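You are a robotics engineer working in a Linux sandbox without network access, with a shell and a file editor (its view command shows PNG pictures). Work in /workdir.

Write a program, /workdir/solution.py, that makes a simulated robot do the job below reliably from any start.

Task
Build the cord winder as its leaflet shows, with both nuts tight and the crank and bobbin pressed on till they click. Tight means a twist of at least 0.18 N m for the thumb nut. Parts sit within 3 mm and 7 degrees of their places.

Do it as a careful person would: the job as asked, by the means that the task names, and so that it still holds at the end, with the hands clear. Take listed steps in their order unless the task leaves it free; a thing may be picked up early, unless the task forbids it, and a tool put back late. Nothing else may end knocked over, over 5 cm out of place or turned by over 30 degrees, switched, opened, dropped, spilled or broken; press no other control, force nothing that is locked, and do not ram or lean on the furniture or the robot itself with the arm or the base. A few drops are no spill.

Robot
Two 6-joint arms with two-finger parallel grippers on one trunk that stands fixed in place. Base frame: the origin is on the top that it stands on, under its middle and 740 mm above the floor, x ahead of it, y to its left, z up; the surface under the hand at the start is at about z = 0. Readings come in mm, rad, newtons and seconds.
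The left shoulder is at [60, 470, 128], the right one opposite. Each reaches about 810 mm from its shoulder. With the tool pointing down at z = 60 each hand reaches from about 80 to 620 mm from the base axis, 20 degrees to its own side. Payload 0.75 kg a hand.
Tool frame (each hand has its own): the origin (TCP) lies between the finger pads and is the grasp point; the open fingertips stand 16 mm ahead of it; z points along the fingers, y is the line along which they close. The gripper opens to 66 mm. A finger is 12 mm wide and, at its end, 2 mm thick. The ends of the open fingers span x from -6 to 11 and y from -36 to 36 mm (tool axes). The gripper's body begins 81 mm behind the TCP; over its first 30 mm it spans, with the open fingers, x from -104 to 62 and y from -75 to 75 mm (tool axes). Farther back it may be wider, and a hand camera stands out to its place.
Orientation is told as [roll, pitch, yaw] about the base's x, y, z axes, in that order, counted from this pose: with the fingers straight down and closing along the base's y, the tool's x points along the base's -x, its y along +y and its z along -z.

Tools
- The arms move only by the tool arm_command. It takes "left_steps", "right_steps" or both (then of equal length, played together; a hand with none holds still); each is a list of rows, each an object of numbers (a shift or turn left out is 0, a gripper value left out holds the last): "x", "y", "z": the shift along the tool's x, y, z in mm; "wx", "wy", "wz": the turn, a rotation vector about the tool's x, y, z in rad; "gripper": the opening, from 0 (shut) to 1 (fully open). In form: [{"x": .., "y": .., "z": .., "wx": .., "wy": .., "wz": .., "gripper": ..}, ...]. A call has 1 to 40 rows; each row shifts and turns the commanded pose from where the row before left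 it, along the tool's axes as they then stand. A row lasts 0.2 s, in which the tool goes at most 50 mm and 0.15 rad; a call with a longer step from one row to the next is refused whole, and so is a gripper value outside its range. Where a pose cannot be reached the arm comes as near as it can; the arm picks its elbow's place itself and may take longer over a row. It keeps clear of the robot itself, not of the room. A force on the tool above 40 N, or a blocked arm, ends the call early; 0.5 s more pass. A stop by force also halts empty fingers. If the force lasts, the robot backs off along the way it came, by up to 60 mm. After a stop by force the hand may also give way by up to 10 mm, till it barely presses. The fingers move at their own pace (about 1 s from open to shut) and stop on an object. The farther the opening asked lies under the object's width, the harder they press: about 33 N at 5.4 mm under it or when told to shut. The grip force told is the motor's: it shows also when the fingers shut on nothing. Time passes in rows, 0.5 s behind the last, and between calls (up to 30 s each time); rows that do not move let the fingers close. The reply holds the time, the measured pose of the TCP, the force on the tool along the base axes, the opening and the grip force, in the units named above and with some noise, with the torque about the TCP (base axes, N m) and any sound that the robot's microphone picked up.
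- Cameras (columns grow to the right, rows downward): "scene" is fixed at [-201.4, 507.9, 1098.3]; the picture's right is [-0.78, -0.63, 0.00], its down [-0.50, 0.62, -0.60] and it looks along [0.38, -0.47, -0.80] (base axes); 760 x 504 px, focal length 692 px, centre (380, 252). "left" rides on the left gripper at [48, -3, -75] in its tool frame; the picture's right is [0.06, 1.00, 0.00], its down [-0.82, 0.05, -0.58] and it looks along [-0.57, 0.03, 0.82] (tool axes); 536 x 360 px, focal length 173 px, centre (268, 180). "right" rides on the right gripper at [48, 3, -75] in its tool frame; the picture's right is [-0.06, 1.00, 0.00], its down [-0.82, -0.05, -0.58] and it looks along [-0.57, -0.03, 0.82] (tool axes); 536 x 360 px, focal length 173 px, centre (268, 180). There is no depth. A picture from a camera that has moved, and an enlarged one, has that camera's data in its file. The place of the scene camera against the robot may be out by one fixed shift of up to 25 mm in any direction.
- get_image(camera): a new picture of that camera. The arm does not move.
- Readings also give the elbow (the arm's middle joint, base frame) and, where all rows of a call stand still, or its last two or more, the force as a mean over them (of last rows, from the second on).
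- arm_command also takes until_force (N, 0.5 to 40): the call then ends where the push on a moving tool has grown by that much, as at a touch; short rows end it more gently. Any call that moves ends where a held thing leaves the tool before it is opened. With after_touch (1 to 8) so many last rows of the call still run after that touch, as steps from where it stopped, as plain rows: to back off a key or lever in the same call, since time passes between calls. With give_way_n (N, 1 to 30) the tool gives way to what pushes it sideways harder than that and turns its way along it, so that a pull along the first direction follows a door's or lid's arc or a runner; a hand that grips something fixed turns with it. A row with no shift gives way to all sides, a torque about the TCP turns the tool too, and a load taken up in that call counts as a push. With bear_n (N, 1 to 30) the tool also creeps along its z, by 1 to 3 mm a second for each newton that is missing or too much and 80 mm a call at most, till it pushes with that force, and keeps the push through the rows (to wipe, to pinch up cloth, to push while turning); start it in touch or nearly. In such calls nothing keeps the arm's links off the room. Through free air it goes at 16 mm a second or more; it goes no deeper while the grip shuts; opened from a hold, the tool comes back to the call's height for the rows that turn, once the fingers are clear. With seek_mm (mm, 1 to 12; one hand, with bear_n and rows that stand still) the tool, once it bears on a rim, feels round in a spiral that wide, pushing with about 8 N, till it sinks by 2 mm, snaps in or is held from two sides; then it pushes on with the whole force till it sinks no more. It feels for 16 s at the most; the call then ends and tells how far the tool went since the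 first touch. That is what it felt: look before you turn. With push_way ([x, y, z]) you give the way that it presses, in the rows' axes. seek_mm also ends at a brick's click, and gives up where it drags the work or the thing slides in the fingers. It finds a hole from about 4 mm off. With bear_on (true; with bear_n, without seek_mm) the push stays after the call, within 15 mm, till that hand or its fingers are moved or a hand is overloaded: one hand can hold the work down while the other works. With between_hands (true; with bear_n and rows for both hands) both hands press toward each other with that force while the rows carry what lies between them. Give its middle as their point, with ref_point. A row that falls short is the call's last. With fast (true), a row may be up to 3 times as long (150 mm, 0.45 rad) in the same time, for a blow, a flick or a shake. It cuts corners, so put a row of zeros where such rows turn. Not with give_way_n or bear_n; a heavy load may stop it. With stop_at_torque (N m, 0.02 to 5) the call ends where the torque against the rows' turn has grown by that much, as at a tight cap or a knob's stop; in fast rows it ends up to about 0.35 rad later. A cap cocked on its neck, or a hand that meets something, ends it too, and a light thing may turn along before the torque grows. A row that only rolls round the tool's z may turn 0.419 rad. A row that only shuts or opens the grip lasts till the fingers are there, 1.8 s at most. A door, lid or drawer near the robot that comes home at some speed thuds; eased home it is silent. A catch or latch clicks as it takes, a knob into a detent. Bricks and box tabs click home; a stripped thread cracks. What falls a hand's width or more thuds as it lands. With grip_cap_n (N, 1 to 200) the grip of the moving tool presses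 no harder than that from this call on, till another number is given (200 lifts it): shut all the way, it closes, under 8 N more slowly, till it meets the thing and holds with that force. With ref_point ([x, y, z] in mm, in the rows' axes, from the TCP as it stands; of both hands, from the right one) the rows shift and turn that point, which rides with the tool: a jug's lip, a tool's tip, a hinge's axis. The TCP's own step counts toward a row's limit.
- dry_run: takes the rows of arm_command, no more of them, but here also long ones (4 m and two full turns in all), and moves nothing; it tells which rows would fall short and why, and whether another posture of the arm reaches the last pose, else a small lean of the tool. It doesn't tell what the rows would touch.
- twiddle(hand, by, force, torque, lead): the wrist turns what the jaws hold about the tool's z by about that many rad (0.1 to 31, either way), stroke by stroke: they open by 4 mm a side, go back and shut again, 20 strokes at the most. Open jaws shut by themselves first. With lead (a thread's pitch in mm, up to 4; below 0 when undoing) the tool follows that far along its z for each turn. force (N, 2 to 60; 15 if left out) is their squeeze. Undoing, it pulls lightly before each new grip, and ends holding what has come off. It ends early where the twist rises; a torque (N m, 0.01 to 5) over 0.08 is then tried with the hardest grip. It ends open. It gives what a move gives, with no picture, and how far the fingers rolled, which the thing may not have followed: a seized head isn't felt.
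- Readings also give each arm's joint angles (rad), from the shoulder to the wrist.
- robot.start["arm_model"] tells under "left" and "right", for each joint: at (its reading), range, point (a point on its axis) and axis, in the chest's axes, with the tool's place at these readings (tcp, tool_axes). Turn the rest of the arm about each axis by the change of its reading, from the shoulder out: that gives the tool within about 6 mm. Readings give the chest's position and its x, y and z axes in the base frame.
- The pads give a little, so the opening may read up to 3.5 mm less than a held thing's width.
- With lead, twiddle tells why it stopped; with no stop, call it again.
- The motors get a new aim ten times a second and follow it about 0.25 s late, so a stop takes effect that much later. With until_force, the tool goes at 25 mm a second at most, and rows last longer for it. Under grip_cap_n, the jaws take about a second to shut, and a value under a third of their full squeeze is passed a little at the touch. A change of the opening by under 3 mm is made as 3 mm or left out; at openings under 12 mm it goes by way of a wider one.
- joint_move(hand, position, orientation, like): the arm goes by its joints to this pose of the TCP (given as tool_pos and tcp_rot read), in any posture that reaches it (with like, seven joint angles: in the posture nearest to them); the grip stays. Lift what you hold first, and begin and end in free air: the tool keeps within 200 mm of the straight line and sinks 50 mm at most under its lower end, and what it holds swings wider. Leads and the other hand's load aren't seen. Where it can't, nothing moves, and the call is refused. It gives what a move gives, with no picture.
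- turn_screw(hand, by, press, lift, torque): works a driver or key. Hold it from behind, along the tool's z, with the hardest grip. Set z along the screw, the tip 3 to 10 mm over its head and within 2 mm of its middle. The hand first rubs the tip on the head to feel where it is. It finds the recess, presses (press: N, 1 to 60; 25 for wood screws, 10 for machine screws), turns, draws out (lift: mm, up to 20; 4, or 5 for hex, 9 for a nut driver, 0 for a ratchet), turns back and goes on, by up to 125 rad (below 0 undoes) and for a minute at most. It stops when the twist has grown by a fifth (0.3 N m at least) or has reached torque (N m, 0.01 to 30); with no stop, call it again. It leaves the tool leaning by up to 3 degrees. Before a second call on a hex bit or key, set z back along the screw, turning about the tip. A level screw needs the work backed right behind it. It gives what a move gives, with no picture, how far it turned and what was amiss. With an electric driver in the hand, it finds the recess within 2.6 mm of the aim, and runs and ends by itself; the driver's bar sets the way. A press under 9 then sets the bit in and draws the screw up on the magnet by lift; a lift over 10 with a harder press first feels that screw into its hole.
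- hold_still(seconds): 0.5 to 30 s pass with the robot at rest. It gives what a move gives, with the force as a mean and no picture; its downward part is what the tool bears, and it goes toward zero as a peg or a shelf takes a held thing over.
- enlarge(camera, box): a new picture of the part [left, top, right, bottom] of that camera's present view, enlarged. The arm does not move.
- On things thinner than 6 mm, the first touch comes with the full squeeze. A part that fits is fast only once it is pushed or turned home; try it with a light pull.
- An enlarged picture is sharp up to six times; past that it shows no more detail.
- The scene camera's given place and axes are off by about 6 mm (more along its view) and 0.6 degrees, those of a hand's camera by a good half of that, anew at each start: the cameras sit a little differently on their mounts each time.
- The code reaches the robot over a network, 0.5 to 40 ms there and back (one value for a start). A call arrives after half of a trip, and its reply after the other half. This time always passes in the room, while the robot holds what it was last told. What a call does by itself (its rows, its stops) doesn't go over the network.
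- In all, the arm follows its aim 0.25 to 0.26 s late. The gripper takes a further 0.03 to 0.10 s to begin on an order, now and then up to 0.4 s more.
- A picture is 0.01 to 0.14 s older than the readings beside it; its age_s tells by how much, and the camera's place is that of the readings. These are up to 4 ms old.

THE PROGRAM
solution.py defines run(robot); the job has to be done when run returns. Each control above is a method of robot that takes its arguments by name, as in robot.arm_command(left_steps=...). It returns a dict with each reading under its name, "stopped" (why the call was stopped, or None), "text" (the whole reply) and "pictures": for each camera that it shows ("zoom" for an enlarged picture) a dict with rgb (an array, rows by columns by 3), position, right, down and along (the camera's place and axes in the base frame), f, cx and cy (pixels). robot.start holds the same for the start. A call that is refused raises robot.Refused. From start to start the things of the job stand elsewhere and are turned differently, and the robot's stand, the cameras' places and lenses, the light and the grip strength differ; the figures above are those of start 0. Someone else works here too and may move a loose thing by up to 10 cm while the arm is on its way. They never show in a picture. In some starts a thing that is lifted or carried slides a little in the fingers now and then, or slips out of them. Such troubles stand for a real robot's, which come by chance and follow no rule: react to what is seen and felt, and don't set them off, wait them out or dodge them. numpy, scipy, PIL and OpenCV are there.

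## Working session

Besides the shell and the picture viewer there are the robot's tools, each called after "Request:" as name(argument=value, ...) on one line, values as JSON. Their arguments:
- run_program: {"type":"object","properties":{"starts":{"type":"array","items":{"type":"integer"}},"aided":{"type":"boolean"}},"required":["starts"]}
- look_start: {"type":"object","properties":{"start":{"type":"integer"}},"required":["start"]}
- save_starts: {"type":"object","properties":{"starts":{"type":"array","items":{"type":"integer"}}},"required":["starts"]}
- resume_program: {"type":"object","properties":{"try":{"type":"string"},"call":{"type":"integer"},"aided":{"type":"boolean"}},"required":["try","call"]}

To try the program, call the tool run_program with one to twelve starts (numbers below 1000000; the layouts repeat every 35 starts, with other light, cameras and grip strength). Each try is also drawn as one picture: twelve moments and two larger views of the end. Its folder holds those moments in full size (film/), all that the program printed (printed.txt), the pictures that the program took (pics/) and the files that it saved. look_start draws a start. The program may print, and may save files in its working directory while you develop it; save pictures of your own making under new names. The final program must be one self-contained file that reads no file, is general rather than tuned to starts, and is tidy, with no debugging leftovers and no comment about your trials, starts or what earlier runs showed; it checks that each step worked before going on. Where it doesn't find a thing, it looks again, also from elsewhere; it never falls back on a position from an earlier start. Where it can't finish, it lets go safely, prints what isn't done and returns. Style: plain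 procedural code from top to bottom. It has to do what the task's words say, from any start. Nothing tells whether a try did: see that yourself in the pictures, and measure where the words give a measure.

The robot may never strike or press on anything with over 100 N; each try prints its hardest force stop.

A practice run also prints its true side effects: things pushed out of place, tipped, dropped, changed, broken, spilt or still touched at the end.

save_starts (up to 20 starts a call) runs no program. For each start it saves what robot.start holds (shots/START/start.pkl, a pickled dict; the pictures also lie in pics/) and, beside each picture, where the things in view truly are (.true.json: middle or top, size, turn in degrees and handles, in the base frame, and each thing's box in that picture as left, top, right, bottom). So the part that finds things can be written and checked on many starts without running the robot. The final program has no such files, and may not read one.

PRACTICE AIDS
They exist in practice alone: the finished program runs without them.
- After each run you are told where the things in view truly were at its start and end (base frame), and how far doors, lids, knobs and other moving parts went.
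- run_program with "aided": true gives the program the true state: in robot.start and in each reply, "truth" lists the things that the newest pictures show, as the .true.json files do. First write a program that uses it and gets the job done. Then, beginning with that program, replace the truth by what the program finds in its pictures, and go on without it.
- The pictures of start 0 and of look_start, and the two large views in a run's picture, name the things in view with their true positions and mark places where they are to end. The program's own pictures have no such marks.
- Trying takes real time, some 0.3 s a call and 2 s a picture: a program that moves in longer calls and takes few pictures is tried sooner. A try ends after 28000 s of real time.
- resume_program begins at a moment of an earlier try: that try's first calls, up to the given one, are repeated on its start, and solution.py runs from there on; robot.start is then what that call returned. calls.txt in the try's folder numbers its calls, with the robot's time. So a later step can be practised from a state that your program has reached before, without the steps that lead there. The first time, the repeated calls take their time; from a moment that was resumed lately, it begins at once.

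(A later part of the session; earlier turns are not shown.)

```bash
cd /workdir && cat src/30_arms.py src/40_pictures.py
```

```text
# ---------------------------------------------------------------- arms

JOINTS = [0, 1, 3, 4, 5, 6]
# Half the dead band that friction gives each joint.
SLACK = np.array([0.0055, 0.016, 0.0095, 0.007, 0.008, 0.0065])
STIFFNESS = np.array([265e3, 265e3, 227e3, 37e3, 37e3, 10e3])
SWAY = np.array([0.014, -0.028, 0.017, 0.017, -0.017, 0.015])
FULL_OPENING = 66.0


def camera_pose(picture):
    u, _, v = np.linalg.svd(np.array([picture['right'], picture['down'], picture['along']], float).T)
    return placed(u @ v, picture['position'])


def read_tool(reply, hand):
    return placed(Rotation.from_euler('xyz', reply[hand + '_tcp_rot']).as_matrix() @ DOWN[:3, :3], reply[hand + '_tool_pos'])


def make_arm(robot, hand):
    """An arm's model and state. Its last joint is counted the way in which the tool turns about its own z."""
    model = robot.start['arm_model'][hand]
    chest = np.array(robot.start['chest position'])
    axes = np.array(model['axis'])[JOINTS]
    u, _, v = np.linalg.svd(np.array(model['tool_axes']).T)
    signs = np.r_[np.ones(5), np.sign(axes[5] @ (u @ v)[:, 2])]
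    mount = inv(read_tool(robot.start, hand)) @ camera_pose(robot.start['pictures'][hand])
    arm = dict(robot=robot, hand=hand, signs=signs, at=np.array(model['at'])[JOINTS] * signs,
               range=np.array(model['range'])[JOINTS], points=np.array(model['point'])[JOINTS] + chest,
               axes=axes * (signs / norm(axes, axis=1))[:, None], tool=placed(u @ v, model['tcp'] + chest),
               errors=np.zeros(11), mount=mount, f=robot.start['pictures'][hand]['f'], load=None, clicked=False)
    arm['shoulder'] = arm['points'][1]
    read(arm, robot.start)
    anchor(arm)
    return arm


def chain(arm, q):
    """The tool's pose as the robot reckons it, and the Jacobian there."""
    frame, points, axes = np.eye(4), [], []
    for point, axis, angle in zip(arm['points'], arm['axes'], q - arm['at']):
        points.append(moved(frame, point))
        axes.append(frame[:3, :3] @ axis)
        rotation = turn(axis * angle)
        frame = frame @ placed(rotation, point - rotation @ point)
    frame = frame @ arm['tool']
    return frame, np.c_[np.cross(axes, frame[:3, 3] - points), axes].T


def true_chain(arm, q):
    """Like chain, with the joint offsets, the bending and the lean of the stand that were measured."""
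    errors = arm['errors']
    levers = np.sin([q[1], q[1] + q[2], q[1] + q[2] + q[4]])
    bending = errors[6:9] * [0.6 * levers[0] + 0.4 * levers[1], levers[1] + 0.2 * levers[2], levers[2]]
    frame, jacobian = chain(arm, q + errors[:6] + [0, bending[0], bending[1], 0, bending[2], 0])
    return pose(rx=errors[9], ry=errors[10]) @ frame, jacobian


def tool_pose(arm):
    return true_chain(arm, arm['q'])[0]


def solve(arm, goal, q=None, model=true_chain):
    """Joint angles that put the tool at the goal, or None if there are none nearby."""
    if q is None:
        out = goal[:3, 3] - 200 * goal[:3, 2] - arm['shoulder']
        azimuth = np.arctan2(out[1], out[0])
        spread = np.arccos(min(norm(out) / 606, 0.98))
        upper = np.arctan2(norm(out[:2]), out[2]) - spread
        q = np.array([azimuth, upper, 2 * spread, 0, PI - upper - 2 * spread, 0])
        q[5] = numbers(inv(chain(arm, q)[0]) @ goal)[5]
    for _ in range(15):
        frame, jacobian = model(arm, q)
        step = np.linalg.lstsq(jacobian, gap(frame, goal), rcond=None)[0]
        largest = abs(step).max()
        q = q + step * min(1, 0.5 / (largest + 1e-12))
        if largest < 2e-4:
            return q
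    return None


def stretch(arm, goal):
    """How far the wrist is from the shoulder with the tool at the goal."""
    return norm(goal[:3, 3] - 200 * goal[:3, 2] - arm['shoulder'])


def elbow_room(arm, goal):
    """How much farther the elbow may swing out past the arm's base, where a wall may stand."""
    out = goal[:3, 3] - 200 * goal[:3, 2] - arm['shoulder']
    upper = np.arctan2(norm(out[:2]), out[2]) - np.arccos(min(norm(out) / 606, 1)) - 0.2
    return 105 - 300 * np.sin(upper) * out[1] / norm(out[:2]) * np.sign(arm['shoulder'][1])


def reachable(arm, goal):
    """Joint angles for the goal if it lies comfortably within the arm's reach, else None."""
    if stretch(arm, goal) > 582 or elbow_room(arm, goal) < 15:
        return None
    q = solve(arm, goal)
    if q is None:
        return None
    q[5] = wrapped(q[5])
    inside = (q > arm['range'][:, 0] + 0.03).all() and (q < arm['range'][:, 1] - 0.03).all()
    return q if inside and q[4] > 0.3 and abs(q[3]) < 1.6 else None


def aim_for(arm, q):
    """The aim about which the joints hang at these angles, in the middle of their dead bands."""
    return q - (0, 0.014 + 0.011 * np.sin(q[1]), 0.008, 0, 0, 0) + arm['trim']


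def retrim(arm, q, share):
    """Learns from how the joints have missed the angles that they were to come to rest at."""
    arm['trim'] = np.clip(arm['trim'] + share * (q - arm['q']), -0.04, 0.04)


def read(arm, reply):
    hand = arm['hand']
    q = np.array(reply[hand + '_joint angles'])[JOINTS] * arm['signs']
    finer = solve(arm, read_tool(reply, hand), q, chain)
    arm['q'] = q if finer is None else finer
    arm['opening'] = reply[hand + '_opening']
    arm['force'] = np.array(reply.get(hand + '_mean force', reply[hand + '_contact_force']))
    arm['clicked'] = arm['clicked'] or any(line.startswith('heard') and ('snap' in line or 'click' in line)
                                           for line in reply['text'].splitlines())
    arm['reply'] = reply


def anchor(arm):
    """Takes the arm to be at rest in the middle of its dead band, and counts the next moves from there."""
    arm['trim'] = np.zeros(6)
    arm['aim'] = aim_for(arm, arm['q'])
    arm['told'] = chain(arm, arm['aim'])[0]


def send(arm, rows):
    """Plays some rows. Returns why they were stopped, if they were."""
    for first in range(0, len(rows), 40):
        read(arm, arm['robot'].arm_command(**{arm['hand'] + '_steps': rows[first:first + 40]}))
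        if arm['reply']['stopped'] or 'out of reach' in arm['reply']['text']:
            anchor(arm)
            break
    return arm['reply']['stopped']


def roll(arm, angle):
    """Turns the wrist alone. Returns the twist about the upright that it then meets, in N m."""
    count = int(abs(angle) / 0.4) + 1
    each = round(angle / count, 4)
    arm['aim'] = arm['aim'] + np.eye(6)[5] * each * count
    arm['told'] = arm['told'] @ pose(rz=each * count)
    send(arm, [dict(wz=each)] * count)
    return arm['reply'][arm['hand'] + '_moment'][2]


def drive(arm, aims, opening=None):
    """Sends a row for each joint aim, or more where it is too far for one."""
    rows = []
    for aim in aims:
        step = numbers(inv(arm['told']) @ chain(arm, aim)[0])
        for part in np.linspace(arm['aim'], aim, int(max(norm(step[:3]) / 45, norm(step[3:]) / 0.135)) + 2)[1:]:
            step = numbers(inv(arm['told']) @ chain(arm, part)[0])
            step = np.r_[step[:3].round(1), step[3:].round(4)]
            arm['told'] = arm['told'] @ pose(*step)
            rows.append(dict(zip(('x', 'y', 'z', 'wx', 'wy', 'wz'), step.tolist())))
        arm['aim'] = aim
    if opening is not None:
        rows[0]['gripper'] = float(np.clip(opening / FULL_OPENING, 0, 1))
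    if send(arm, rows):
        raise RuntimeError('the %s arm was %s' % (arm['hand'], arm['reply']['stopped']))


def swaying(aim, sway=SWAY):
    """Aims that swing ever less about one aim, which leaves the joints in the middle of their dead bands."""
    return [aim + sway * (1 - i / 10) * (-1) ** (i // 2) for i in range(8)] + [aim]


def line(arm, start, end, via=None, pace=30.0):
    """Joint angles, a row apart, that take the tool from start to end: straight, or curved toward via."""
    a, b = (true_chain(arm, q)[0] for q in (start, end))
    via = (a[:3, 3] + b[:3, 3]) / 2 if via is None else via
    length = 2 * max(norm(via - a[:3, 3]), norm(via - b[:3, 3]))
    swing = sum(abs(numbers(inv(true_chain(arm, start + (end - start) * s)[0])
                            @ true_chain(arm, start + (end - start) * (s + 0.25))[0])[3:]) for s in np.arange(4) / 4)
    count = int(max(length / pace, norm(swing) / 0.11)) + 2
    speeds = np.minimum(np.minimum(np.arange(count) + 1, count - np.arange(count)), 2)
    path = [start]
    for s in np.cumsum(speeds) / speeds.sum():
        goal = true_chain(arm, start + (end - start) * s)[0]
        goal[:3, 3] = (1 - s) ** 2 * a[:3, 3] + 2 * s * (1 - s) * via + s ** 2 * b[:3, 3]
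        path.append(solve(arm, goal, path[-1]))
        if path[-1] is None:
            return None


def follow(arm, path, calm=True, opening=None):
    """Drives along a path, leading each joint by its dead band, and comes to rest at the end."""
    leads = 0.8 * SLACK * np.clip((path[1:] - path[:-1]) / 0.002, -1, 1)
    aims = [aim_for(arm, q) + lead for q, lead in zip(path[1:], leads)]
    rest = aim_for(arm, path[-1])
    drive(arm, aims + (swaying(rest) if calm else [aims[-1], rest]), opening)
    if calm:
        retrim(arm, path[-1], 0.5)


def slide(arm, goal, calm=False, opening=None, pace=12.0):
    """Moves the tool straight to a pose nearby."""
    end = None if goal is None else solve(arm, goal, arm['q'])
    path = None if end is None else line(arm, arm['q'], end, pace=pace)
    if path is None:
        raise RuntimeError('a pose is out of reach')
    follow(arm, path, calm, opening)


def shoulder_step(arm, q, drop):
    """The change of the joints with which the shoulder alone lowers the tool by this much."""
    return np.eye(6)[1] * drop / -true_chain(arm, q)[1][2, 1]


def poise(arm, goal, height, within, probes):
    """Brings the tool to rest so far above the goal that the shoulder alone will lower it there.

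    The other joints then stay in their dead bands, which makes the landing exact. It is judged at
    the probes, points in the frame of the tool.
    """
    end = solve(arm, goal, arm['q'])
    if end is None:
        raise RuntimeError('a pose is out of reach')
    above = end - shoulder_step(arm, end, height)
    for count in range(8):
        aim = aim_for(arm, above)
        drive(arm, swaying(aim - shoulder_step(arm, end, 3)) + [aim + 0.8 * SLACK * np.eye(6)[1]] * 2)
        drop = tool_pose(arm)[2, 3] - goal[2, 3]
        landing = true_chain(arm, arm['q'] + shoulder_step(arm, arm['q'], drop))[0]
        miss = norm((moved(landing, probes) - moved(goal, probes))[:, :2], axis=1).max()
        if miss < within * (1 + count / 6) and drop > 1.5:
            break
        retrim(arm, above, np.clip(miss / 4, 0.4, 0.8))
    return miss


def springiness(arm):
    """How far the tool gives way upward for each newton."""
    return (true_chain(arm, arm['q'])[1][2] ** 2 / STIFFNESS).sum()


def dip(arm, height, force):
    """Goes on lowering the tool by the shoulder alone, to a height or till it presses with about this force.

    Returns how far above the height it stays.
    """
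    spare = force * springiness(arm) + 1
    for _ in range(6):
        before = tool_pose(arm)[2, 3]
        stride = min(before - height, spare)
        if stride < 0.7:
            break
        step = shoulder_step(arm, arm['q'], stride)
        drive(arm, [arm['aim'] + step] * 2)
        spare -= stride - (before - tool_pose(arm)[2, 3])
    return tool_pose(arm)[2, 3] - height


def bear_down(arm, most):
    """Presses straight down, harder by steps, till something clicks or the force is reached; then eases off."""
    rest, step = arm['aim'], -3 * true_chain(arm, arm['q'])[1][2] / STIFFNESS
    for _ in range(int(most / 3) + 5):
        if arm['clicked'] or arm['force'][2] > most or norm(arm['force']) > most + 3:
            break
        drive(arm, [arm['aim'] + step] * 3)
    drive(arm, np.linspace(arm['aim'], rest, 4)[1:])


def set_fingers(arm, opening):
    drive(arm, [arm['aim']], opening)


def relax(arm):
    """Takes the strain off an arm that leans on something."""
    drive(arm, [aim_for(arm, arm['q'])] * 2)


# ---------------------------------------------------------------- pictures

WIDTH, HEIGHT = 536, 360
WIDE = [(0, 0, 268, 180), (268, 0, 536, 180), (134, 0, 402, 180), (134, 120, 402, 300)]
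CELL = 3.0
GRID = np.dstack(np.meshgrid(np.arange(0, 720, CELL), np.arange(-660, 450, CELL)))


def snap(arm, boxes):
    """Enlarged pictures of these parts of the hand camera's view, taken at rest."""
    read(arm, arm['robot'].hold_still(seconds=0.5))
    tiles = []
    for box in boxes:
        picture = arm['robot'].enlarge(camera=arm['hand'], box=[float(edge) for edge in box])['pictures']['zoom']
        tiles.append(posed(dict(rgb=picture['rgb'], f=picture['f'], centre=np.array([picture['cx'], picture['cy']]),
                                q=arm['q'], opening=arm['opening'], hand=arm['hand']), arm))
    return tiles


def posed(tile, arm):
    tile['tool'] = true_chain(arm, tile['q'])[0]
    tile['camera'] = tile['tool'] @ arm['mount']
    tile['fingers'] = fingers_at(tile['tool'], tile['opening'])
    return tile


def fingers_at(tool, opening):
    return [(FINGERS[side], tool @ pose(y=side * opening / 2)) for side in (1, -1)]


def pixels(tile, points):
    """Where points of the base frame lie in a picture."""
    local = moved(inv(tile['camera']), points)
    return local[..., :2] / np.maximum(local[..., 2:], 1.0) * tile['f'] + tile['centre']


def on_level(tile, spots, height):
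    """Where the rays through some pixels meet a level plane."""
    spots = np.atleast_2d(spots)
    rays = np.c_[(spots - tile['centre']) / tile['f'], np.ones(len(spots))] @ tile['camera'][:3, :3].T
    eye = tile['camera'][:3, 3]
    return eye + rays * ((height - eye[2]) / np.minimum(rays[:, 2], -0.02))[:, None]


def box_around(arm, points, margin):
    """The part of the camera's view that shows these points of the base frame as large as it can."""
    view = dict(camera=tool_pose(arm) @ arm['mount'], f=arm['f'], centre=np.array([WIDTH, HEIGHT]) / 2)
    spots = np.clip(pixels(view, points), 0, [WIDTH, HEIGHT])
    low, high = spots.min(0) - margin, spots.max(0) + margin
    size = np.array([WIDTH, HEIGHT]) * np.clip(((high - low) / [WIDTH, HEIGHT]).max(), 1 / 6, 0.75)
    corner = np.clip((low + high - size) / 2, 0, [WIDTH, HEIGHT] - size)
    return (*corner, *(corner + size))


def sample(image, spots, border=cv2.BORDER_CONSTANT):
    return cv2.remap(image, (spots - 0.5).astype(np.float32), None, cv2.INTER_LINEAR, borderMode=border)


def stencil(tile, things, paints=None):
    """The pixels that some (solids, pose) things cover; with paints, those where one of these colours is in front."""
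    mask = np.zeros(tile['rgb'].shape[:2], np.uint8)
    eye = tile['camera'][:3, 3]
    pieces = [(norm(moved(frame, piece['middle']) - eye), piece, frame) for solids, frame in things for piece in solids]
    for _, piece, frame in sorted(pieces, key=lambda entry: -entry[0]):
        spots = np.clip(pixels(tile, moved(frame, piece['points'])) - 0.5, -20000, 20000)
        wanted = paints is None or piece['paint'] in paints
        if wanted or piece['paint'] != 'glass':
            cv2.fillConvexPoly(mask, cv2.convexHull((spots * 16).astype(np.int32)), int(wanted), shift=4)
    return mask


def grown(mask, by):
    return cv2.dilate(mask, cv2.getStructuringElement(cv2.MORPH_ELLIPSE, (2 * by + 1, 2 * by + 1)))


# Hue and its tolerance in degrees, and the least and most saturation, all against the grey of the table.
PAINTS = dict(wood=(-43, 19, 0.2, 0.9), pale=(-55, 16, 0.25, 0.95), brass=(-74, 19, 0.3, 1.7), yellow=(-83, 11, 0.7, 9),
              red=(-5, 17, 0.5, 9), pink=(23, 15, 0.35, 9), purple=(59, 16, 0.35, 9), blue=(129, 18, 0.35, 9),
              teal=(180, 18, 0.3, 9), green=(-138, 18, 0.3, 9))


def tinted(tile):
    """Adds each pixel's colour and brightness against the table, and whether the fingers hide it."""
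    if 'light' not in tile:
        logs = np.log(cv2.GaussianBlur(tile['rgb'].astype(np.float32), (0, 0), 0.8) + 4)
        colour, light = logs[..., [0, 2]] - logs[..., [1]], logs.mean(2)
        hidden = grown(stencil(tile, tile['fingers']), int(tile['f'] / 45)) > 0
        grey = np.array([0, -0.04])
        for limit in (0.2, 0.1, 0.06):
            plain = ((norm(colour[::4, ::4] - grey, axis=2) < limit) & (light[::4, ::4] > 4.1) & ~hidden[::4, ::4])
            if plain.mean() > 0.02:
                grey = np.median(colour[::4, ::4][plain], axis=0)
        colour = (colour - grey).astype(np.float32)
        level = np.median(light[::4, ::4][plain]) if plain.any() else 5.0
        table = (np.where(plain, light[::4, ::4], level) * 40).astype(np.uint8)
        table = cv2.resize(cv2.medianBlur(table, 2 * int(tile['f'] / 28) + 1), (WIDTH, HEIGHT)) / np.float32(40)
        tile.update(colour=colour, strength=norm(colour, axis=2), light=light - table, glare=light - level, hidden=hidden,
                    hue=np.degrees(np.arctan2(colour[..., 1], colour[..., 0])))
    return tile


def painted(tile, paint):
    """The pixels that have a part's colour."""
    tinted(tile)
    if paint == 'white':
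        mask = (tile['light'] > 0.2) & (tile['strength'] < 0.22)
    elif paint == 'black':
        mask = (tile['light'] < -0.75) & (tile['strength'] < 0.25)
    else:
        hue, tolerance, least, most = PAINTS[paint]
        mask = (abs(wrapped(tile['hue'] - hue, 360)) < tolerance) & (tile['strength'] > least) & (tile['strength'] < most)
    return (mask & ~tile['hidden']).astype(np.uint8)


def contour(piece, eye, spacing):
    """Points along a convex solid's outline as seen from the eye, and the outward normals there."""
    planes = piece['planes']
    ahead = -planes[np.argmax(planes[:, :3] @ eye + planes[:, 3]), :3]
    across = np.cross(ahead, np.eye(3)[np.argmin(abs(ahead))])
    rays = piece['points'] - eye
    spots = np.c_[rays @ across, rays @ np.cross(ahead, across)] / (rays @ ahead)[:, None]
    ring = cv2.convexHull((1000 * (spots - spots.mean(0))).astype(np.float32), returnPoints=False).ravel()
    sides = piece['points'][np.roll(ring, -1)] - piece['points'][ring]
    normals = np.cross(rays[ring], sides)
    lengths = norm(normals, axis=1) / norm(rays[ring], axis=1) + 1e-9
    ends = np.r_[0, np.cumsum(lengths)]
    stations = np.arange(spacing / 2, ends[-1], spacing)
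    side = np.searchsorted(ends, stations) - 1
    points = piece['points'][ring[side]] + ((stations - ends[side]) / lengths[side])[:, None] * sides[side]
    normals = normals[side] / (norm(normals[side], axis=1)[:, None] + 1e-12)
    return points, normals * np.sign(((points - piece['middle']) * normals).sum(1))[:, None]


def crossing(piece, eye, rays, margin):
    """How far along each ray it enters and leaves a solid that is grown by the margin."""
    rate = rays @ piece['planes'][:, :3].T
    along = (margin - piece['planes'][:, :3] @ eye - piece['planes'][:, 3]) / np.where(abs(rate) < 1e-9, 1e-9, rate)
    return np.where(rate < 0, along, -np.inf).max(1), np.where(rate >= 0, along, np.inf).min(1)


def outline(solids, frame, camera, screens, spacing):
    """The visible outline of a model: points, normals and the index of the solid, in the model's own frame."""
    contours = [contour(piece, moved(inv(frame), camera[:3, 3]), spacing) for piece in solids]
    points, normals = (np.vstack(column) for column in zip(*contours))
    owner = np.concatenate([np.full(len(ring), index) for index, (ring, _) in enumerate(contours)])
    paints = np.array([piece['paint'] for piece in solids])[owner]
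    seen = np.ones(len(points), bool)
    for number, (pieces, where) in enumerate([(solids, frame)] + screens):
        margin = 1.2 if number else 0.15
        eye = moved(inv(where), camera[:3, 3])
        rays = moved(inv(where) @ frame, points) - eye
        directions = rays / norm(rays, axis=1)[:, None]
        for index, piece in enumerate(pieces):
            offset = piece['middle'] - eye
            near = seen & (offset @ offset - (directions @ offset) ** 2 < (piece['size'] + 2 * margin) ** 2)
            if number == 0:
                near &= owner != index
            if near.any() and piece['paint'] != 'glass':
                enter, leave = crossing(piece, eye, rays[near], margin)
                seen[near] = ~((enter < leave) & (leave > 0) & ((enter < 0.996) | (paints[near] == piece['paint'])))
    return points[seen], normals[seen], owner[seen]


def edges(tile, spots, normals, shrink):
    """Offsets and strengths of the edges that cross short lines through the spots, in pixels of a shrunk picture."""
    if ('soft', shrink) not in tile:
        tile['soft', shrink] = cv2.GaussianBlur(np.sqrt(tile['rgb'].astype(np.float32) + 8), (0, 0), 0.7 * shrink)
    offsets = np.arange(-10.0, 11.0)
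    lines = spots[:, None] + normals[:, None] * offsets[:, None] * shrink
    aside = (normals @ [[0, 1], [-1, 0]])[:, None] * 1.5 * shrink
    values = sum(sample(tile['soft', shrink], lines + k * aside, cv2.BORDER_REPLICATE) for k in (-1, 0, 1)) / 3
    change = (values[:, 2:] - values[:, :-2]) / 2
    grey = change.mean(2, keepdims=True)
    slope = np.sqrt(grey[..., 0] ** 2 + 4 * ((change - grey) ** 2).sum(2))
    before, here, after = slope[:, :-2], slope[:, 1:-1], slope[:, 2:]
    peak = (here > before) & (here >= after) & (here > 0.05)
    where = offsets[2:-2] + peak * 0.5 * (before - after) / np.minimum(before - 2 * here + after, -1e-6)
    return where, peak * here ** 2 / (here ** 2 + 0.15 ** 2) * np.sqrt(here / (slope.max(1, keepdims=True) + 1e-6))


def matches(points, normals, frame, tile, reach):
    """For the outline points that a picture shows: the lines along which they were sought, and the edges found."""
    view = inv(tile['camera']) @ frame
    local = moved(view, points)
    spots = local[:, :2] / np.maximum(local[:, 2:], 1.0) * tile['f'] + tile['centre']
    shown = np.flatnonzero((local[:, 2] > 10) & (spots > 3).all(1) & (spots < [WIDTH - 3, HEIGHT - 3]).all(1))
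    if len(shown) == 0:
        return None
    across = (normals[shown] @ view[:3, :3].T)[:, :2]
    across /= norm(across, axis=1)[:, None]
    span = reach * tile['f'] / np.median(local[shown, 2])
    shrink = int(np.ceil(span / 9))
    where, strength = edges(tile, spots[shown], across, shrink)
    return dict(tile=tile, shown=shown, across=across, f=tile['f'] / shrink, span=span / shrink, where=where,
                strength=strength, start=((spots[shown] - tile['centre']) * across).sum(1) / shrink)


def pull(match, points, frame, sharpness):
    """How the edges pull on the outline: Jacobian, residual and weight of each point, and the scale of the residual."""
    view = inv(match['tile']['camera']) @ frame
    local = moved(view, points)
    slant = (local[:, :2] * match['across']).sum(1) / local[:, 2]
    offset = slant * match['f'] - match['start']
    width = max(match['span'] / sharpness, 0.8)
    votes = match['strength'] * np.exp(-0.5 * ((match['where'] - offset[:, None]) / width) ** 2)
    total = votes.sum(1)
    gradient = np.c_[match['across'], -slant] * (match['f'] / local[:, 2:]) @ view[:3, :3]
    residual = (votes * match['where']).sum(1) / (total + 1e-9) - offset
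    return np.c_[gradient, np.cross(points, gradient)], residual, total / (total + 0.15), 3 * width


def fit(solids, guess, tiles, screens, spread, reaches, spacing=1.0, about=None):
    """Moves a model till its outline lies on the edges in some pictures that were taken from one place.

    spread tells how far the guess may be off along and about the axes of the pose about (else the model's
    own), and reaches how far edges are sought in each round. Returns the pose, how well an edge bears
    out each point of the outline, and the solid that each point belongs to.
    """
    link = np.eye(4) if about is None else inv(about) @ guess
    link = np.block([[link[:3, :3], np.cross(link[:3, 3], link[:3, :3], axisb=0).T], [np.zeros((3, 3)), link[:3, :3]]])
    frame, stiffness = guess, (link.T / np.array(spread, float) ** 2) @ link
    for reach in reaches:
        points, normals, owner = outline(solids, frame, tiles[0]['camera'], screens + tiles[0]['fingers'], spacing)
        found = [match for match in (matches(points, normals, frame, tile, reach) for tile in tiles) if match]
        if not found:
            return guess, np.zeros(0), np.zeros(0, int)
        for sharpness in (2, 2.5, 3.2, 4, 5):
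            system, push, weights = stiffness, -stiffness @ numbers(inv(guess) @ frame), []
            for match in found:
                jacobian, residual, weight, scale = pull(match, points[match['shown']], frame, sharpness)
                system = system + (jacobian.T * weight) @ jacobian / scale ** 2
                push = push + jacobian.T @ (weight * residual) / scale ** 2
                weights.append(weight)
            frame = frame @ pose(*np.linalg.solve(system, push))
    return frame, np.concatenate(weights), owner[np.concatenate([match['shown'] for match in found])]


def top_view(tiles, evidence, height):
    """The mean evidence of some pictures on a level grid, and how many of them see each cell."""
    points = np.dstack([GRID, np.full(GRID.shape[:2], height)])
    total, count = np.zeros((2,) + GRID.shape[:2], np.float32)
    for tile in tiles:
        spots = pixels(tile, points)
        seen = sample(np.float32(~tinted(tile)['hidden']), spots) * (moved(inv(tile['camera']), points)[..., 2] > 30)
        seen *= np.minimum(1, 300 / norm(points - tile['camera'][:3, 3], axis=2)) ** 4
        total += seen * sample(np.float32(evidence(tile)), spots)
        count += seen
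    return total / (count + 0.02), count


def rectangle(image, length, width, rim, turns):
    """The pose and contrast of the rectangle in a top view that stands out most from its rim."""
    best, middle = (-np.inf, None), np.array(image.shape[::-1]) // 2
    side = int(norm(image.shape))
    inner, outer = (tuple(2 * round((size + extra) / CELL / 2) + 1 for size in (length, width)) for extra in (0, 2 * rim))
    for angle in turns:
        back = np.c_[turn([0, 0, angle])[:2, :2], middle - turn([0, 0, angle])[:2, :2] @ [side // 2, side // 2]]
        turned = cv2.warpAffine(image, back, (side, side), flags=cv2.INTER_LINEAR | cv2.WARP_INVERSE_MAP)
        inside, around = (cv2.boxFilter(turned, -1, size, normalize=False) for size in (inner, outer))
        contrast = inside / np.prod(inner) - (around - inside) / (np.prod(outer) - np.prod(inner))
        _, score, _, spot = cv2.minMaxLoc(contrast)
        if score > best[0]:
            best = score, pose(*(GRID[0, 0] + back @ [*spot, 1] * CELL), rz=angle)
    return best[1], best[0]


def clutter(tile):
    """The pixels that show anything but bare table."""
    light = tinted(tile)['light']
    steps = cv2.morphologyEx(light, cv2.MORPH_GRADIENT, np.ones((3, 3), np.uint8)) > 0.16
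    return (tile['strength'] > 0.17) | (light < -0.75) | (light > 0.2) | steps


def glassy(tile):
    """How much each pixel has of the cover's faint blue tint."""
    colour = tinted(tile)['colour']
    return np.clip((colour @ [-0.93, 0.37] - 0.02) / 0.1, 0, 1) * (tile['strength'] < 0.35)
```

```bash
cd /workdir && cat src/45_travel.py src/50_calibration.py src/55_finding.py
```

```text
# ---------------------------------------------------------------- getting about

BODY = np.array([(x, y, z) for x in (-104, -20, 62) for y in (-75, 0, 75) for z in (-81, -130)], float)
SWING = 135.0
POLE_RADIUS, BASE_RADIUS = 45.0, 75.0


def chart_room(job, tall):
    """Stores how far each cell of the grid lies from anything tall; below zero, it lies inside."""
    tall = tall | (norm(GRID, axis=2) < POLE_RADIUS)
    for arm in job['arms'].values():
        tall = tall | (norm(GRID - arm['shoulder'][:2], axis=2) < BASE_RADIUS)
    outside, inside = (cv2.distanceTransform(np.uint8(mask), cv2.DIST_L2, 5) for mask in (~tall, tall))
    job['room'] = (outside - inside) * CELL


def charted(chart, points):
    """The values of a top view under some points."""
    return sample(chart, (np.atleast_2d(points)[None, :, :2] - GRID[0, 0]) / CELL + 0.5, cv2.BORDER_REPLICATE)[0]


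def headroom(job, arm, tool):
    """How far the gripper's body and the arm stay from tall things, the table and the work."""
    body = moved(tool, BODY)
    forearm = np.linspace(arm['shoulder'], moved(tool, (0, 0, -200)), 20)
    over_board = (abs(moved(inv(job['board']), body)[:, :2]) < (160, 80)).all(1) if 'board' in job else False
    return min(charted(job['room'], body).min(), norm(forearm[:, :2], axis=1).min() - POLE_RADIUS - 30,
               (body[:, 2] - np.where(over_board, job['top'], 10)).min(), elbow_room(arm, tool))


def lifted(arm, frame, height):
    """The pose raised to a height, and leaned as little as the arm's reach allows; or None."""
    position = np.r_[frame[:2, 3], max(height, frame[2, 3])]
    axis = np.cross(position - arm['shoulder'], (0, 0, 1))
    for lean in sorted(np.arange(-0.9, 0.9, 0.06), key=abs):
        leaned = placed(turn(axis / norm(axis) * lean) @ frame[:3, :3], position)
        if reachable(arm, leaned) is not None:
            return leaned
    return None


def in_the_open(job, arm, frame):
    """The pose shifted to the nearest spot where the hand can roll freely."""
    near = abs(norm(GRID - arm['shoulder'][:2], axis=2) - 380) < 150
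    spots = GRID[near & (job['room'] >= min(SWING, job['room'][near].max()))]
    return placed(frame[:3, :3], np.r_[spots[np.argmin(norm(spots - frame[:2, 3], axis=1))], frame[2, 3]])


def route(arm, stops, bend):
    """One path from where the arm is through some poses, or None; its longest leg is bent along the base's x."""
    ends = [None if stop is None else reachable(arm, stop) for stop in stops]
    if any(q is None for q in ends):
        return None
    spots = np.array([frame[:3, 3] for frame in [tool_pose(arm)] + stops])
    longest = np.argmax(norm(np.diff(spots[:, :2], axis=0), axis=1))
    path = [arm['q']]
    for leg, end in enumerate(ends):
        if abs(end - path[-1]).max() > 0.01 or len(path) == 1 and leg == len(ends) - 1:
            piece = line(arm, path[-1], end, spots[leg:leg + 2].mean(0) + (bend * (leg == longest), 0, 0))
            if piece is None:
                return None
            path += list(piece[1:])
    path[-1] = ends[-1]


def hang(arm, tool):
    """How far the fingers and what they hold reach below the tool's origin."""
    things = fingers_at(tool, FULL_OPENING) + ([thing(arm['load'], tool)] if arm['load'] else [])
    return tool[2, 3] - min(moved(frame, corners(solids))[:, 2].min() for solids, frame in things)


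def travel(job, arm, goal, opening=None):
    """Takes the tool up, across at a height that clears the work, and down to the goal, round whatever is tall."""
    if goal is None:
        raise RuntimeError('a pose is out of reach')
    ends = tool_pose(arm), goal
    height = job['top'] + max(hang(arm, frame) for frame in ends) + 22
    up, down = (lifted(arm, frame, height) for frame in ends)
    hubs = [lifted(arm, in_the_open(job, arm, frame), height) for frame in ends]
    wanted = min(15, *(headroom(job, arm, frame) - 3 for frame in ends))
    best, path = -np.inf, None
    for stops, bend in ([], 0), ([], 120), (hubs, 0), (hubs, 120), (hubs, -120), (hubs, 240):
        candidate = route(arm, [up, *stops, down, goal], bend)
        room = -np.inf if candidate is None else min(headroom(job, arm, true_chain(arm, q)[0]) for q in candidate)
        if room > best:
            best, path = room, candidate
        if best >= wanted:
            break
    if path is None:
        raise RuntimeError('the %s arm has no way to a pose' % arm['hand'])
    follow(arm, path, True, opening)


def park(job, arm):
    """Takes an arm out of the way, to its own side."""
    goal = pose(280, 0.85 * arm['shoulder'][1], 200, rz=-0.3 * np.sign(arm['shoulder'][1])) @ DOWN
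    if norm(gap(tool_pose(arm), goal)[:3]) > 30:
        travel(job, arm, goal)


def take_turn(job, hand):
    """Parks the other arm and returns this one."""
    park(job, job['arms']['left' if hand == 'right' else 'right'])
    return job['arms'][hand]


# ---------------------------------------------------------------- the board, and the arms' own errors

FINGER_VIEWS = [(178, 150, 268, 210), (268, 150, 358, 210), (178, 150, 357, 270)]
SURVEY = dict(right=(-500, -380, -260, -140, -40), left=(330, 210, 90))


def fit_mount(arm, tiles):
    """The camera's place on the hand from the outline of the open fingers, and how well edges bear it out."""
    wedges = [solid(FINGERS[side][0]['points'] + [0, side * tiles[0]['opening'] / 2, 0], 'finger') for side in (1, -1)]
    views = [dict(tile, camera=arm['mount'], fingers=[]) for tile in tiles]
    results = []
    for shift in np.vstack([np.zeros(3), 4 * np.eye(3), -4 * np.eye(3)]):
        frame, support, _ = fit(wedges, pose(*shift), views, [], [6, 6, 6, 0.005, 0.005, 0.005], (8, 5, 3, 1.5, 0.8), 2.0)
        results.append((support.mean(), inv(frame) @ arm['mount']))
    return max(results, key=lambda result: result[0])


def spot_board(tiles):
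    """The rough pose of the board, by its colour and size; which end is which stays open."""
    wood, _ = top_view(tiles, lambda tile: painted(tile, 'wood'), BOARD_TOP - 4)
    frame, contrast = rectangle(wood, 280, 124, 30, np.radians(np.arange(0, 180, 3)))
    return frame if contrast > 0.3 else None


def fit_board(tiles, guess, screens, reaches, spread=(20, 20, 20, 0.08, 0.08, 0.1)):
    """The board's pose, and how well the edges bear out its slab and its pins."""
    frame = guess
    if len(reaches) > 3:
        frame = fit(SLAB, guess, tiles, screens, spread, reaches[:-3], 3.0)[0]
    frame, support, owner = fit(BOARD, frame, tiles, screens, spread, reaches[-3:], 1.5)
    slab, pins = support[owner == 0], support[owner > 0]
    return frame, slab.sum() / (len(slab) + 10), pins.sum() / (len(pins) + 10)


def fit_errors(arms, sightings, board):
    """Adjusts the errors of both arms, their cameras' places and the board's pose to sightings of the board."""
    each = np.r_[0.015, 0.015, 0.015, 0.04, 0.04, 0.04, 0.01, 0.01, 0.005, 0.008, 0.008, [0.4] * 3, [0.003] * 3]
    scale = np.r_[each, each, 30, 30, 0.1]

    def apply(scaled):
        values = scaled * scale
        for arm, own in zip(arms.values(), values[:-3].reshape(2, -1)):
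            arm['errors'], arm['mount'] = own[:11], pose(*own[11:]) @ arm['finger_mount']
        return board @ pose(values[-3], values[-2], rz=values[-1])

    def misfit(scaled):
        frame = apply(scaled)
        return np.array([numbers(inv(frame) @ true_chain(arms[hand], q)[0] @ arms[hand]['mount'] @ seen)
                         for hand, q, seen in sightings]) / [0.4, 0.4, 0.5, 0.004, 0.003, 0.002]

    def tempered(scaled):
        residual = misfit(scaled)
        return np.r_[(residual / (1 + (residual ** 2).mean(1, keepdims=True) / 4) ** 0.35).ravel(), scaled]

    result = least_squares(tempered, np.zeros(len(scale)), max_nfev=15).x
    return apply(result), np.sqrt((misfit(result) ** 2).mean(1))


def survey(job):
    """Wide pictures of the whole table from both hands, a list for each place that they were taken from."""
    views = []
    for hand, stations in SURVEY.items():
        arm = take_turn(job, hand)
        for y in stations:
            travel(job, arm, pose(310, y, 200, rz=-np.sign(arm['shoulder'][1]) * PI / 2) @ DOWN, FULL_OPENING)
            views.append(snap(arm, WIDE))
            if 'finger_mount' not in arm or arm['mount_support'] < 0.8:
                support, mount = fit_mount(arm, snap(arm, FINGER_VIEWS))
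                if support > arm.get('mount_support', 0):
                    arm.update(mount_support=support, finger_mount=mount, mount=mount)
    return views


def refresh(job, views):
    """All pictures of some views, placed by the newest calibration."""
    return [posed(tile, job['arms'][tile['hand']]) for view in views for tile in view]


def board_view(job, arm, roll, bearing, height):
    """A pose that shows the board from above and aside, with the hand rolled by this much; or None."""
    middle = job['board'][:3, 3]
    inward = (arm['shoulder'] - middle) * (1, 1, 0) / norm((arm['shoulder'] - middle)[:2])
    for back in range(0, 320, 20):
        eye = middle + inward * back + 60 * np.array([np.cos(bearing), np.sin(bearing), 0]) + (0, 0, height)
        lean = 0.55 * np.cross((0, 0, -1), (middle - eye) / norm(middle - eye))
        rotation = turn(lean) @ turn((0, 0, np.arctan2(-inward[1], -inward[0]) + roll)) @ DOWN[:3, :3]
        goal = placed(rotation, eye - rotation @ arm['mount'][:3, 3])
        if stretch(arm, goal) < 565 and reachable(arm, goal) is not None and headroom(job, arm, goal) > 15:
            return goal
    return None


def sight_board(job, tiles):
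    """Fits the board to one view, both ways round. Returns the two fits, or None."""
    guesses = [job['board']]
    spotted = spot_board(tiles)
    if spotted is not None:
        guesses.append(spotted @ pose(rz=PI * (spotted[:3, 0] @ job['board'][:3, 0] < 0)))
    fits = []
    for guess in guesses:
        one = fit_board(tiles, guess, [], (20, 12, 7, 4, 2, 1))
        fits.append((one, fit_board(tiles, one[0] @ pose(rz=PI), [], (2, 1))))
    best = max(fits, key=lambda both: max(slab + pins for _, slab, pins in both))
    return best if max(slab for _, slab, _ in best) > 0.55 else None


def calibrate(job):
    """Learns each arm's errors, and the board's pose, from views of the board with the hand rolled all round."""
    sighted = []
    for hand in ('left', 'right'):
        arm, count = take_turn(job, hand), 0
        for number, roll in enumerate((-2.6, -1.5, -0.5, 0.5, 1.5, 2.6, 2.0, 1.0, 0.0, -1.0, -2.0)):
            goal = board_view(job, arm, roll, 2.4 * number, 215 + 50 * (number % 2))
            if goal is None or count == 6:
                continue
            travel(job, arm, goal)
            tiles = snap(arm, WIDE)
            both = sight_board(job, tiles)
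            if both:
                sighted.append([(pins, (hand, arm['q'], inv(tiles[0]['camera']) @ frame)) for frame, _, pins in both])
                way = int(np.argmax([sum(both[side][0] for both in sighted) for side in (0, 1)]))
                sightings = [both[way][1] for both in sighted if both[way][0] > 0.5] or [sighted[-1][way][1]]
                board, misfit = fit_errors(job['arms'], sightings, job['board'] @ pose(rz=PI * way))
                job['board'] = board @ pose(rz=PI * way)
                count = sum(seen[0] == hand and error < 2 for seen, error in zip(sightings, misfit))
        if count < 3:
            raise RuntimeError('the %s hand does not make out the base' % hand)
    job['board'] = fit_errors(job['arms'], [seen for seen, error in zip(sightings, misfit) if error < 2], board)[0]


# ---------------------------------------------------------------- finding the parts

def assembled(job):
    """The parts that are on the board already, as (solids, pose) things."""
    return [thing(part, job['board']) for part in job['built']]


def support_under(job, point):
    return BOARD_TOP if (abs(moved(inv(job['board']), point)[:2]) < (140, 62)).all() else 0.0


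def resting_poses(kind):
    """The ways in which a part can rest on a level top, with its middle over the origin."""
    points = corners(kind['solids'])
    for roll in [0] + kind['rolls']:
        for yaw in np.arange(24 if roll % 180 or kind['period'] > PI else 1) * PI / 12:
            frame = pose(rz=yaw) @ pose(rx=np.radians(roll))
            centre = moved(frame, (points.min(0) + points.max(0)) / 2)
            yield pose(-centre[0], -centre[1], -moved(frame, points)[:, 2].min()) @ frame


def coloured(job, tile, kind):
    """The pixels that have a part's colours and don't belong to what is built."""
    if 'taken' not in tile:
        tile['taken'] = tinted(tile)['hidden'] | (grown(stencil(tile, assembled(job)), int(tile['f'] / 120)) > 0)
    mask = np.max([painted(tile, paint) for paint in kind['paints']], axis=0) * ~tile['taken']
    return cv2.morphologyEx(mask, cv2.MORPH_OPEN, np.ones((2, 2), np.uint8))


def expected(tile, kind, frame):
    """The pixels that would have a part's colours if it lay there. A bush's flank is bright only when it faces up."""
    return stencil(tile, [(kind['solids'], frame)], kind['paints'] + ['flank'] * int(tilt(frame) > 0.5)) * ~tile['taken']


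def centroid(mask):
    sums = cv2.moments(mask, True)
    return np.array([sums['m10'], sums['m01']]) / max(sums['m00'], 1) + 0.5


def laid_on(job, tile, kind, blob):
    """The resting poses of a part that cover a blob best, shifted onto it."""
    results, spot = [], centroid(blob)
    for frame in resting_poses(kind):
        height = moved(frame, corners(kind['solids']))[:, 2].max() / 2
        floor = support_under(job, on_level(tile, spot, BOARD_TOP + height)[0])
        aim = on_level(tile, spot, floor + height)[0]
        frame = pose(aim[0], aim[1], floor) @ frame
        for _ in range(5):
            shape = expected(tile, kind, frame)
            shift = aim - on_level(tile, centroid(shape), aim[2])[0]
            if not shape.any() or norm(shift) < 1:
                break
            frame = pose(*shift) @ frame
        results.append((np.count_nonzero(shape & blob) / max(np.count_nonzero(shape | blob), 1), frame))
        ratio = np.count_nonzero(blob) / max(np.count_nonzero(shape), 1)
        if len(results) == 1 and (not 0.25 < ratio < 2.8 or results[0][0] > 0.85):
            break
    results.sort(key=lambda result: -result[0] - 0.2 * (tilt(result[1]) < 0.1 and kind['period'] <= PI))
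    return [frame for overlap, frame in results[:4] if overlap > max(0.3, results[0][0] - 0.15)]


def agreement(kind, frame, tiles, masks):
    """How well the colours of all the pictures that show a place agree with a part's lying there."""
    both = either = 0.0
    for tile, mask in zip(tiles, masks):
        spot, distance = pixels(tile, frame[:3, 3]), norm(frame[:3, 3] - tile['camera'][:3, 3])
        if (abs(spot - (WIDTH / 2, HEIGHT / 2)) < (WIDTH, HEIGHT)).all() and distance < 480:
            shape = expected(tile, kind, frame)
            near = mask * grown(shape, int(6 * tile['f'] / distance))
            both, either = both + np.count_nonzero(shape & near), either + np.count_nonzero(shape | near)
    return both / (either + 40)


def fit_part(kind, guess, tiles, screens, spread, reach, about=None):
    """A part's pose from its edges, and how well they bear it out."""
    reaches = [reach / 1.8 ** k for k in range(6) if reach / 1.8 ** k > 0.9] + [0.6]
    frame, support, _ = fit(kind['solids'], guess, tiles, screens, spread, reaches, 0.6, about)
    return frame, support.sum() / (len(support) + 15)


def fit_eye(frame, tiles):
    """The cord guide's pose, turned about its axis to where the edges bear out its eye best."""
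    fits = [fit(EYE, frame @ pose(rz=yaw), tiles, [], (0.3, 0.3, 0.3, 0.008, 0.008, 0.1), (1.2, 0.6, 0.4), 0.3)
            for yaw in np.arange(-7, 8) * PI / 15]
    best = max(fits, key=lambda result: result[1].sum() / (len(result[1]) + 60))[0]
    return frame @ pose(rz=heading(inv(frame) @ best))


def fit_resting(job, name, guesses, tiles, reach, turns):
    """The best fit of a loose part from some guesses, each with some turns about its axis."""
    kind, fits = KINDS[name], []
    for guess in guesses:
        screens = assembled(job) + [(BOARD, job['board'])] * int(support_under(job, guess[:3, 3]) == 0)
        lying = tilt(guess) > 0.1
        spread = [5, 5, 1.5] + [0.1 if lying else 0.012] * 2 + [0.15]
        for k in range(turns if 0 < kind['period'] <= PI else 1):
            turned = guess @ pose(rz=k * kind['period'] / turns)
            frame, support = fit_part(kind, turned, tiles, screens, spread, reach, pose(*middle(dict(kind=name, pose=guess))))
            fits.append((frame, support - 0.1 * (lying and name != 'crank')))
        if max(support for _, support in fits) > 0.78:
            break
    return max(fits, key=lambda result: result[1])


def spot_cover(job, views):
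    """The sighting of the cover, if there is one: by its tint, and then by its edges and holes."""
    tint, _ = top_view([tile for view in views for tile in view], glassy, 16)
    frame, contrast = rectangle(tint, 218, 40, 15, np.radians(np.arange(0, 180, 2)))
    if contrast < 0.1:
        return []
    tiles = min(views, key=lambda view: norm(view[0]['tool'][:3, 3] - frame[:3, 3]))
    guesses = [frame @ pose(x, 0, z, rz=yaw) for z in (12, 0) for x in (0, -12, 12, -24, 24) for yaw in (0, PI)]
    frame, support = fit_resting(job, 'cover', guesses, tiles, 7, 1)
    return [dict(kind='cover', pose=frame, score=0.9 + support, support=support)]


def spot_parts(job, name, views):
    """Sightings of parts of one kind in some views, the surest first."""
    if name == 'cover':
        return spot_cover(job, views)
    tiles = [tile for view in views for tile in view]
    kind, found, blobs = KINDS[name], [], []
    masks = [coloured(job, tile, kind) for tile in tiles]
    for tile, mask in zip(tiles, masks):
        count, labels, stats, spots = cv2.connectedComponentsWithStats(grown(mask, max(1, int(tile['f'] / 200))))
        for index in range(1, count):
            point = on_level(tile, spots[index], 15)[0]
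            distance = norm(point - tile['camera'][:3, 3])
            if 100 < stats[index, 4] * (distance / tile['f']) ** 2 < 9000 and distance < 440 and point[0] > 0:
                blobs.append((distance, point, tile, mask * (labels == index)))
    for _, point, tile, blob in sorted(blobs, key=lambda entry: entry[0]):
        if any(part['score'] > 1.35 and clearance(point[None], [thing(part)])[0] < 15 for part in found):
            continue
        guesses = laid_on(job, tile, kind, blob)
        if guesses and agreement(kind, guesses[0], tiles, masks) > 0.2:
            frame, support = fit_resting(job, name, guesses, next(view for view in views if any(t is tile for t in view)), 4, 3)
            colours = agreement(kind, frame, tiles, masks)
            if support > 0.45 and colours > 0.25:
                found.append(dict(kind=name, pose=frame, score=support + colours, support=support))
    return distinct(found)


def distinct(parts):
    """The surest of all sightings that claim the same place."""
    kept = []
    for part in sorted(parts, key=lambda part: -part['score']):
        if all(clearance(middle(a)[None], [thing(b)])[0] > 9 for other in kept for a, b in ((part, other), (other, part))):
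            kept.append(part)
    return kept


def take_stock(job, views):
    """Finds the loose parts in a survey, and charts everything else that stands on the table."""
    tiles = refresh(job, views)
    wanted = [step['kind'] for step in STEPS[len(job['built']):]]
    parts = distinct([part for name in dict.fromkeys(wanted) for part in spot_parts(job, name, views)])
    known = [(BOARD, job['board'])] + assembled(job) + [thing(part) for part in parts if part['kind'] != 'cover']
    for tile in tiles:
        tile['other'] = clutter(tile) & (grown(stencil(tile, known), 9) == 0)
    other, _ = top_view(tiles, lambda tile: tile['other'], 3)
    # Leaflets, walls and the robot are wide, and have less colour than the flat things that lie about.
    dull, count = top_view(tiles, lambda tile: tile['other'] & (tile['strength'] < 0.5), 0)
    _, labels, stats, _ = cv2.connectedComponentsWithStats(grown(np.uint8((dull > 0.3) | (count < 0.02)), 1))
    wide = np.uint8((stats[labels, 2:4].min(2) * CELL > 60) & (labels > 0))
    tall = grown(1 - grown(1 - grown(wide, 14), 23), 8) > 0
    chart_room(job, tall)
    job['clutter'] = GRID[cv2.morphologyEx(np.uint8(other > 0.45), cv2.MORPH_OPEN, np.ones((2, 2), np.uint8)) > 0]
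    job['loose'] = [part for part in parts if charted(job['room'], middle(part))[0] > -5]
```

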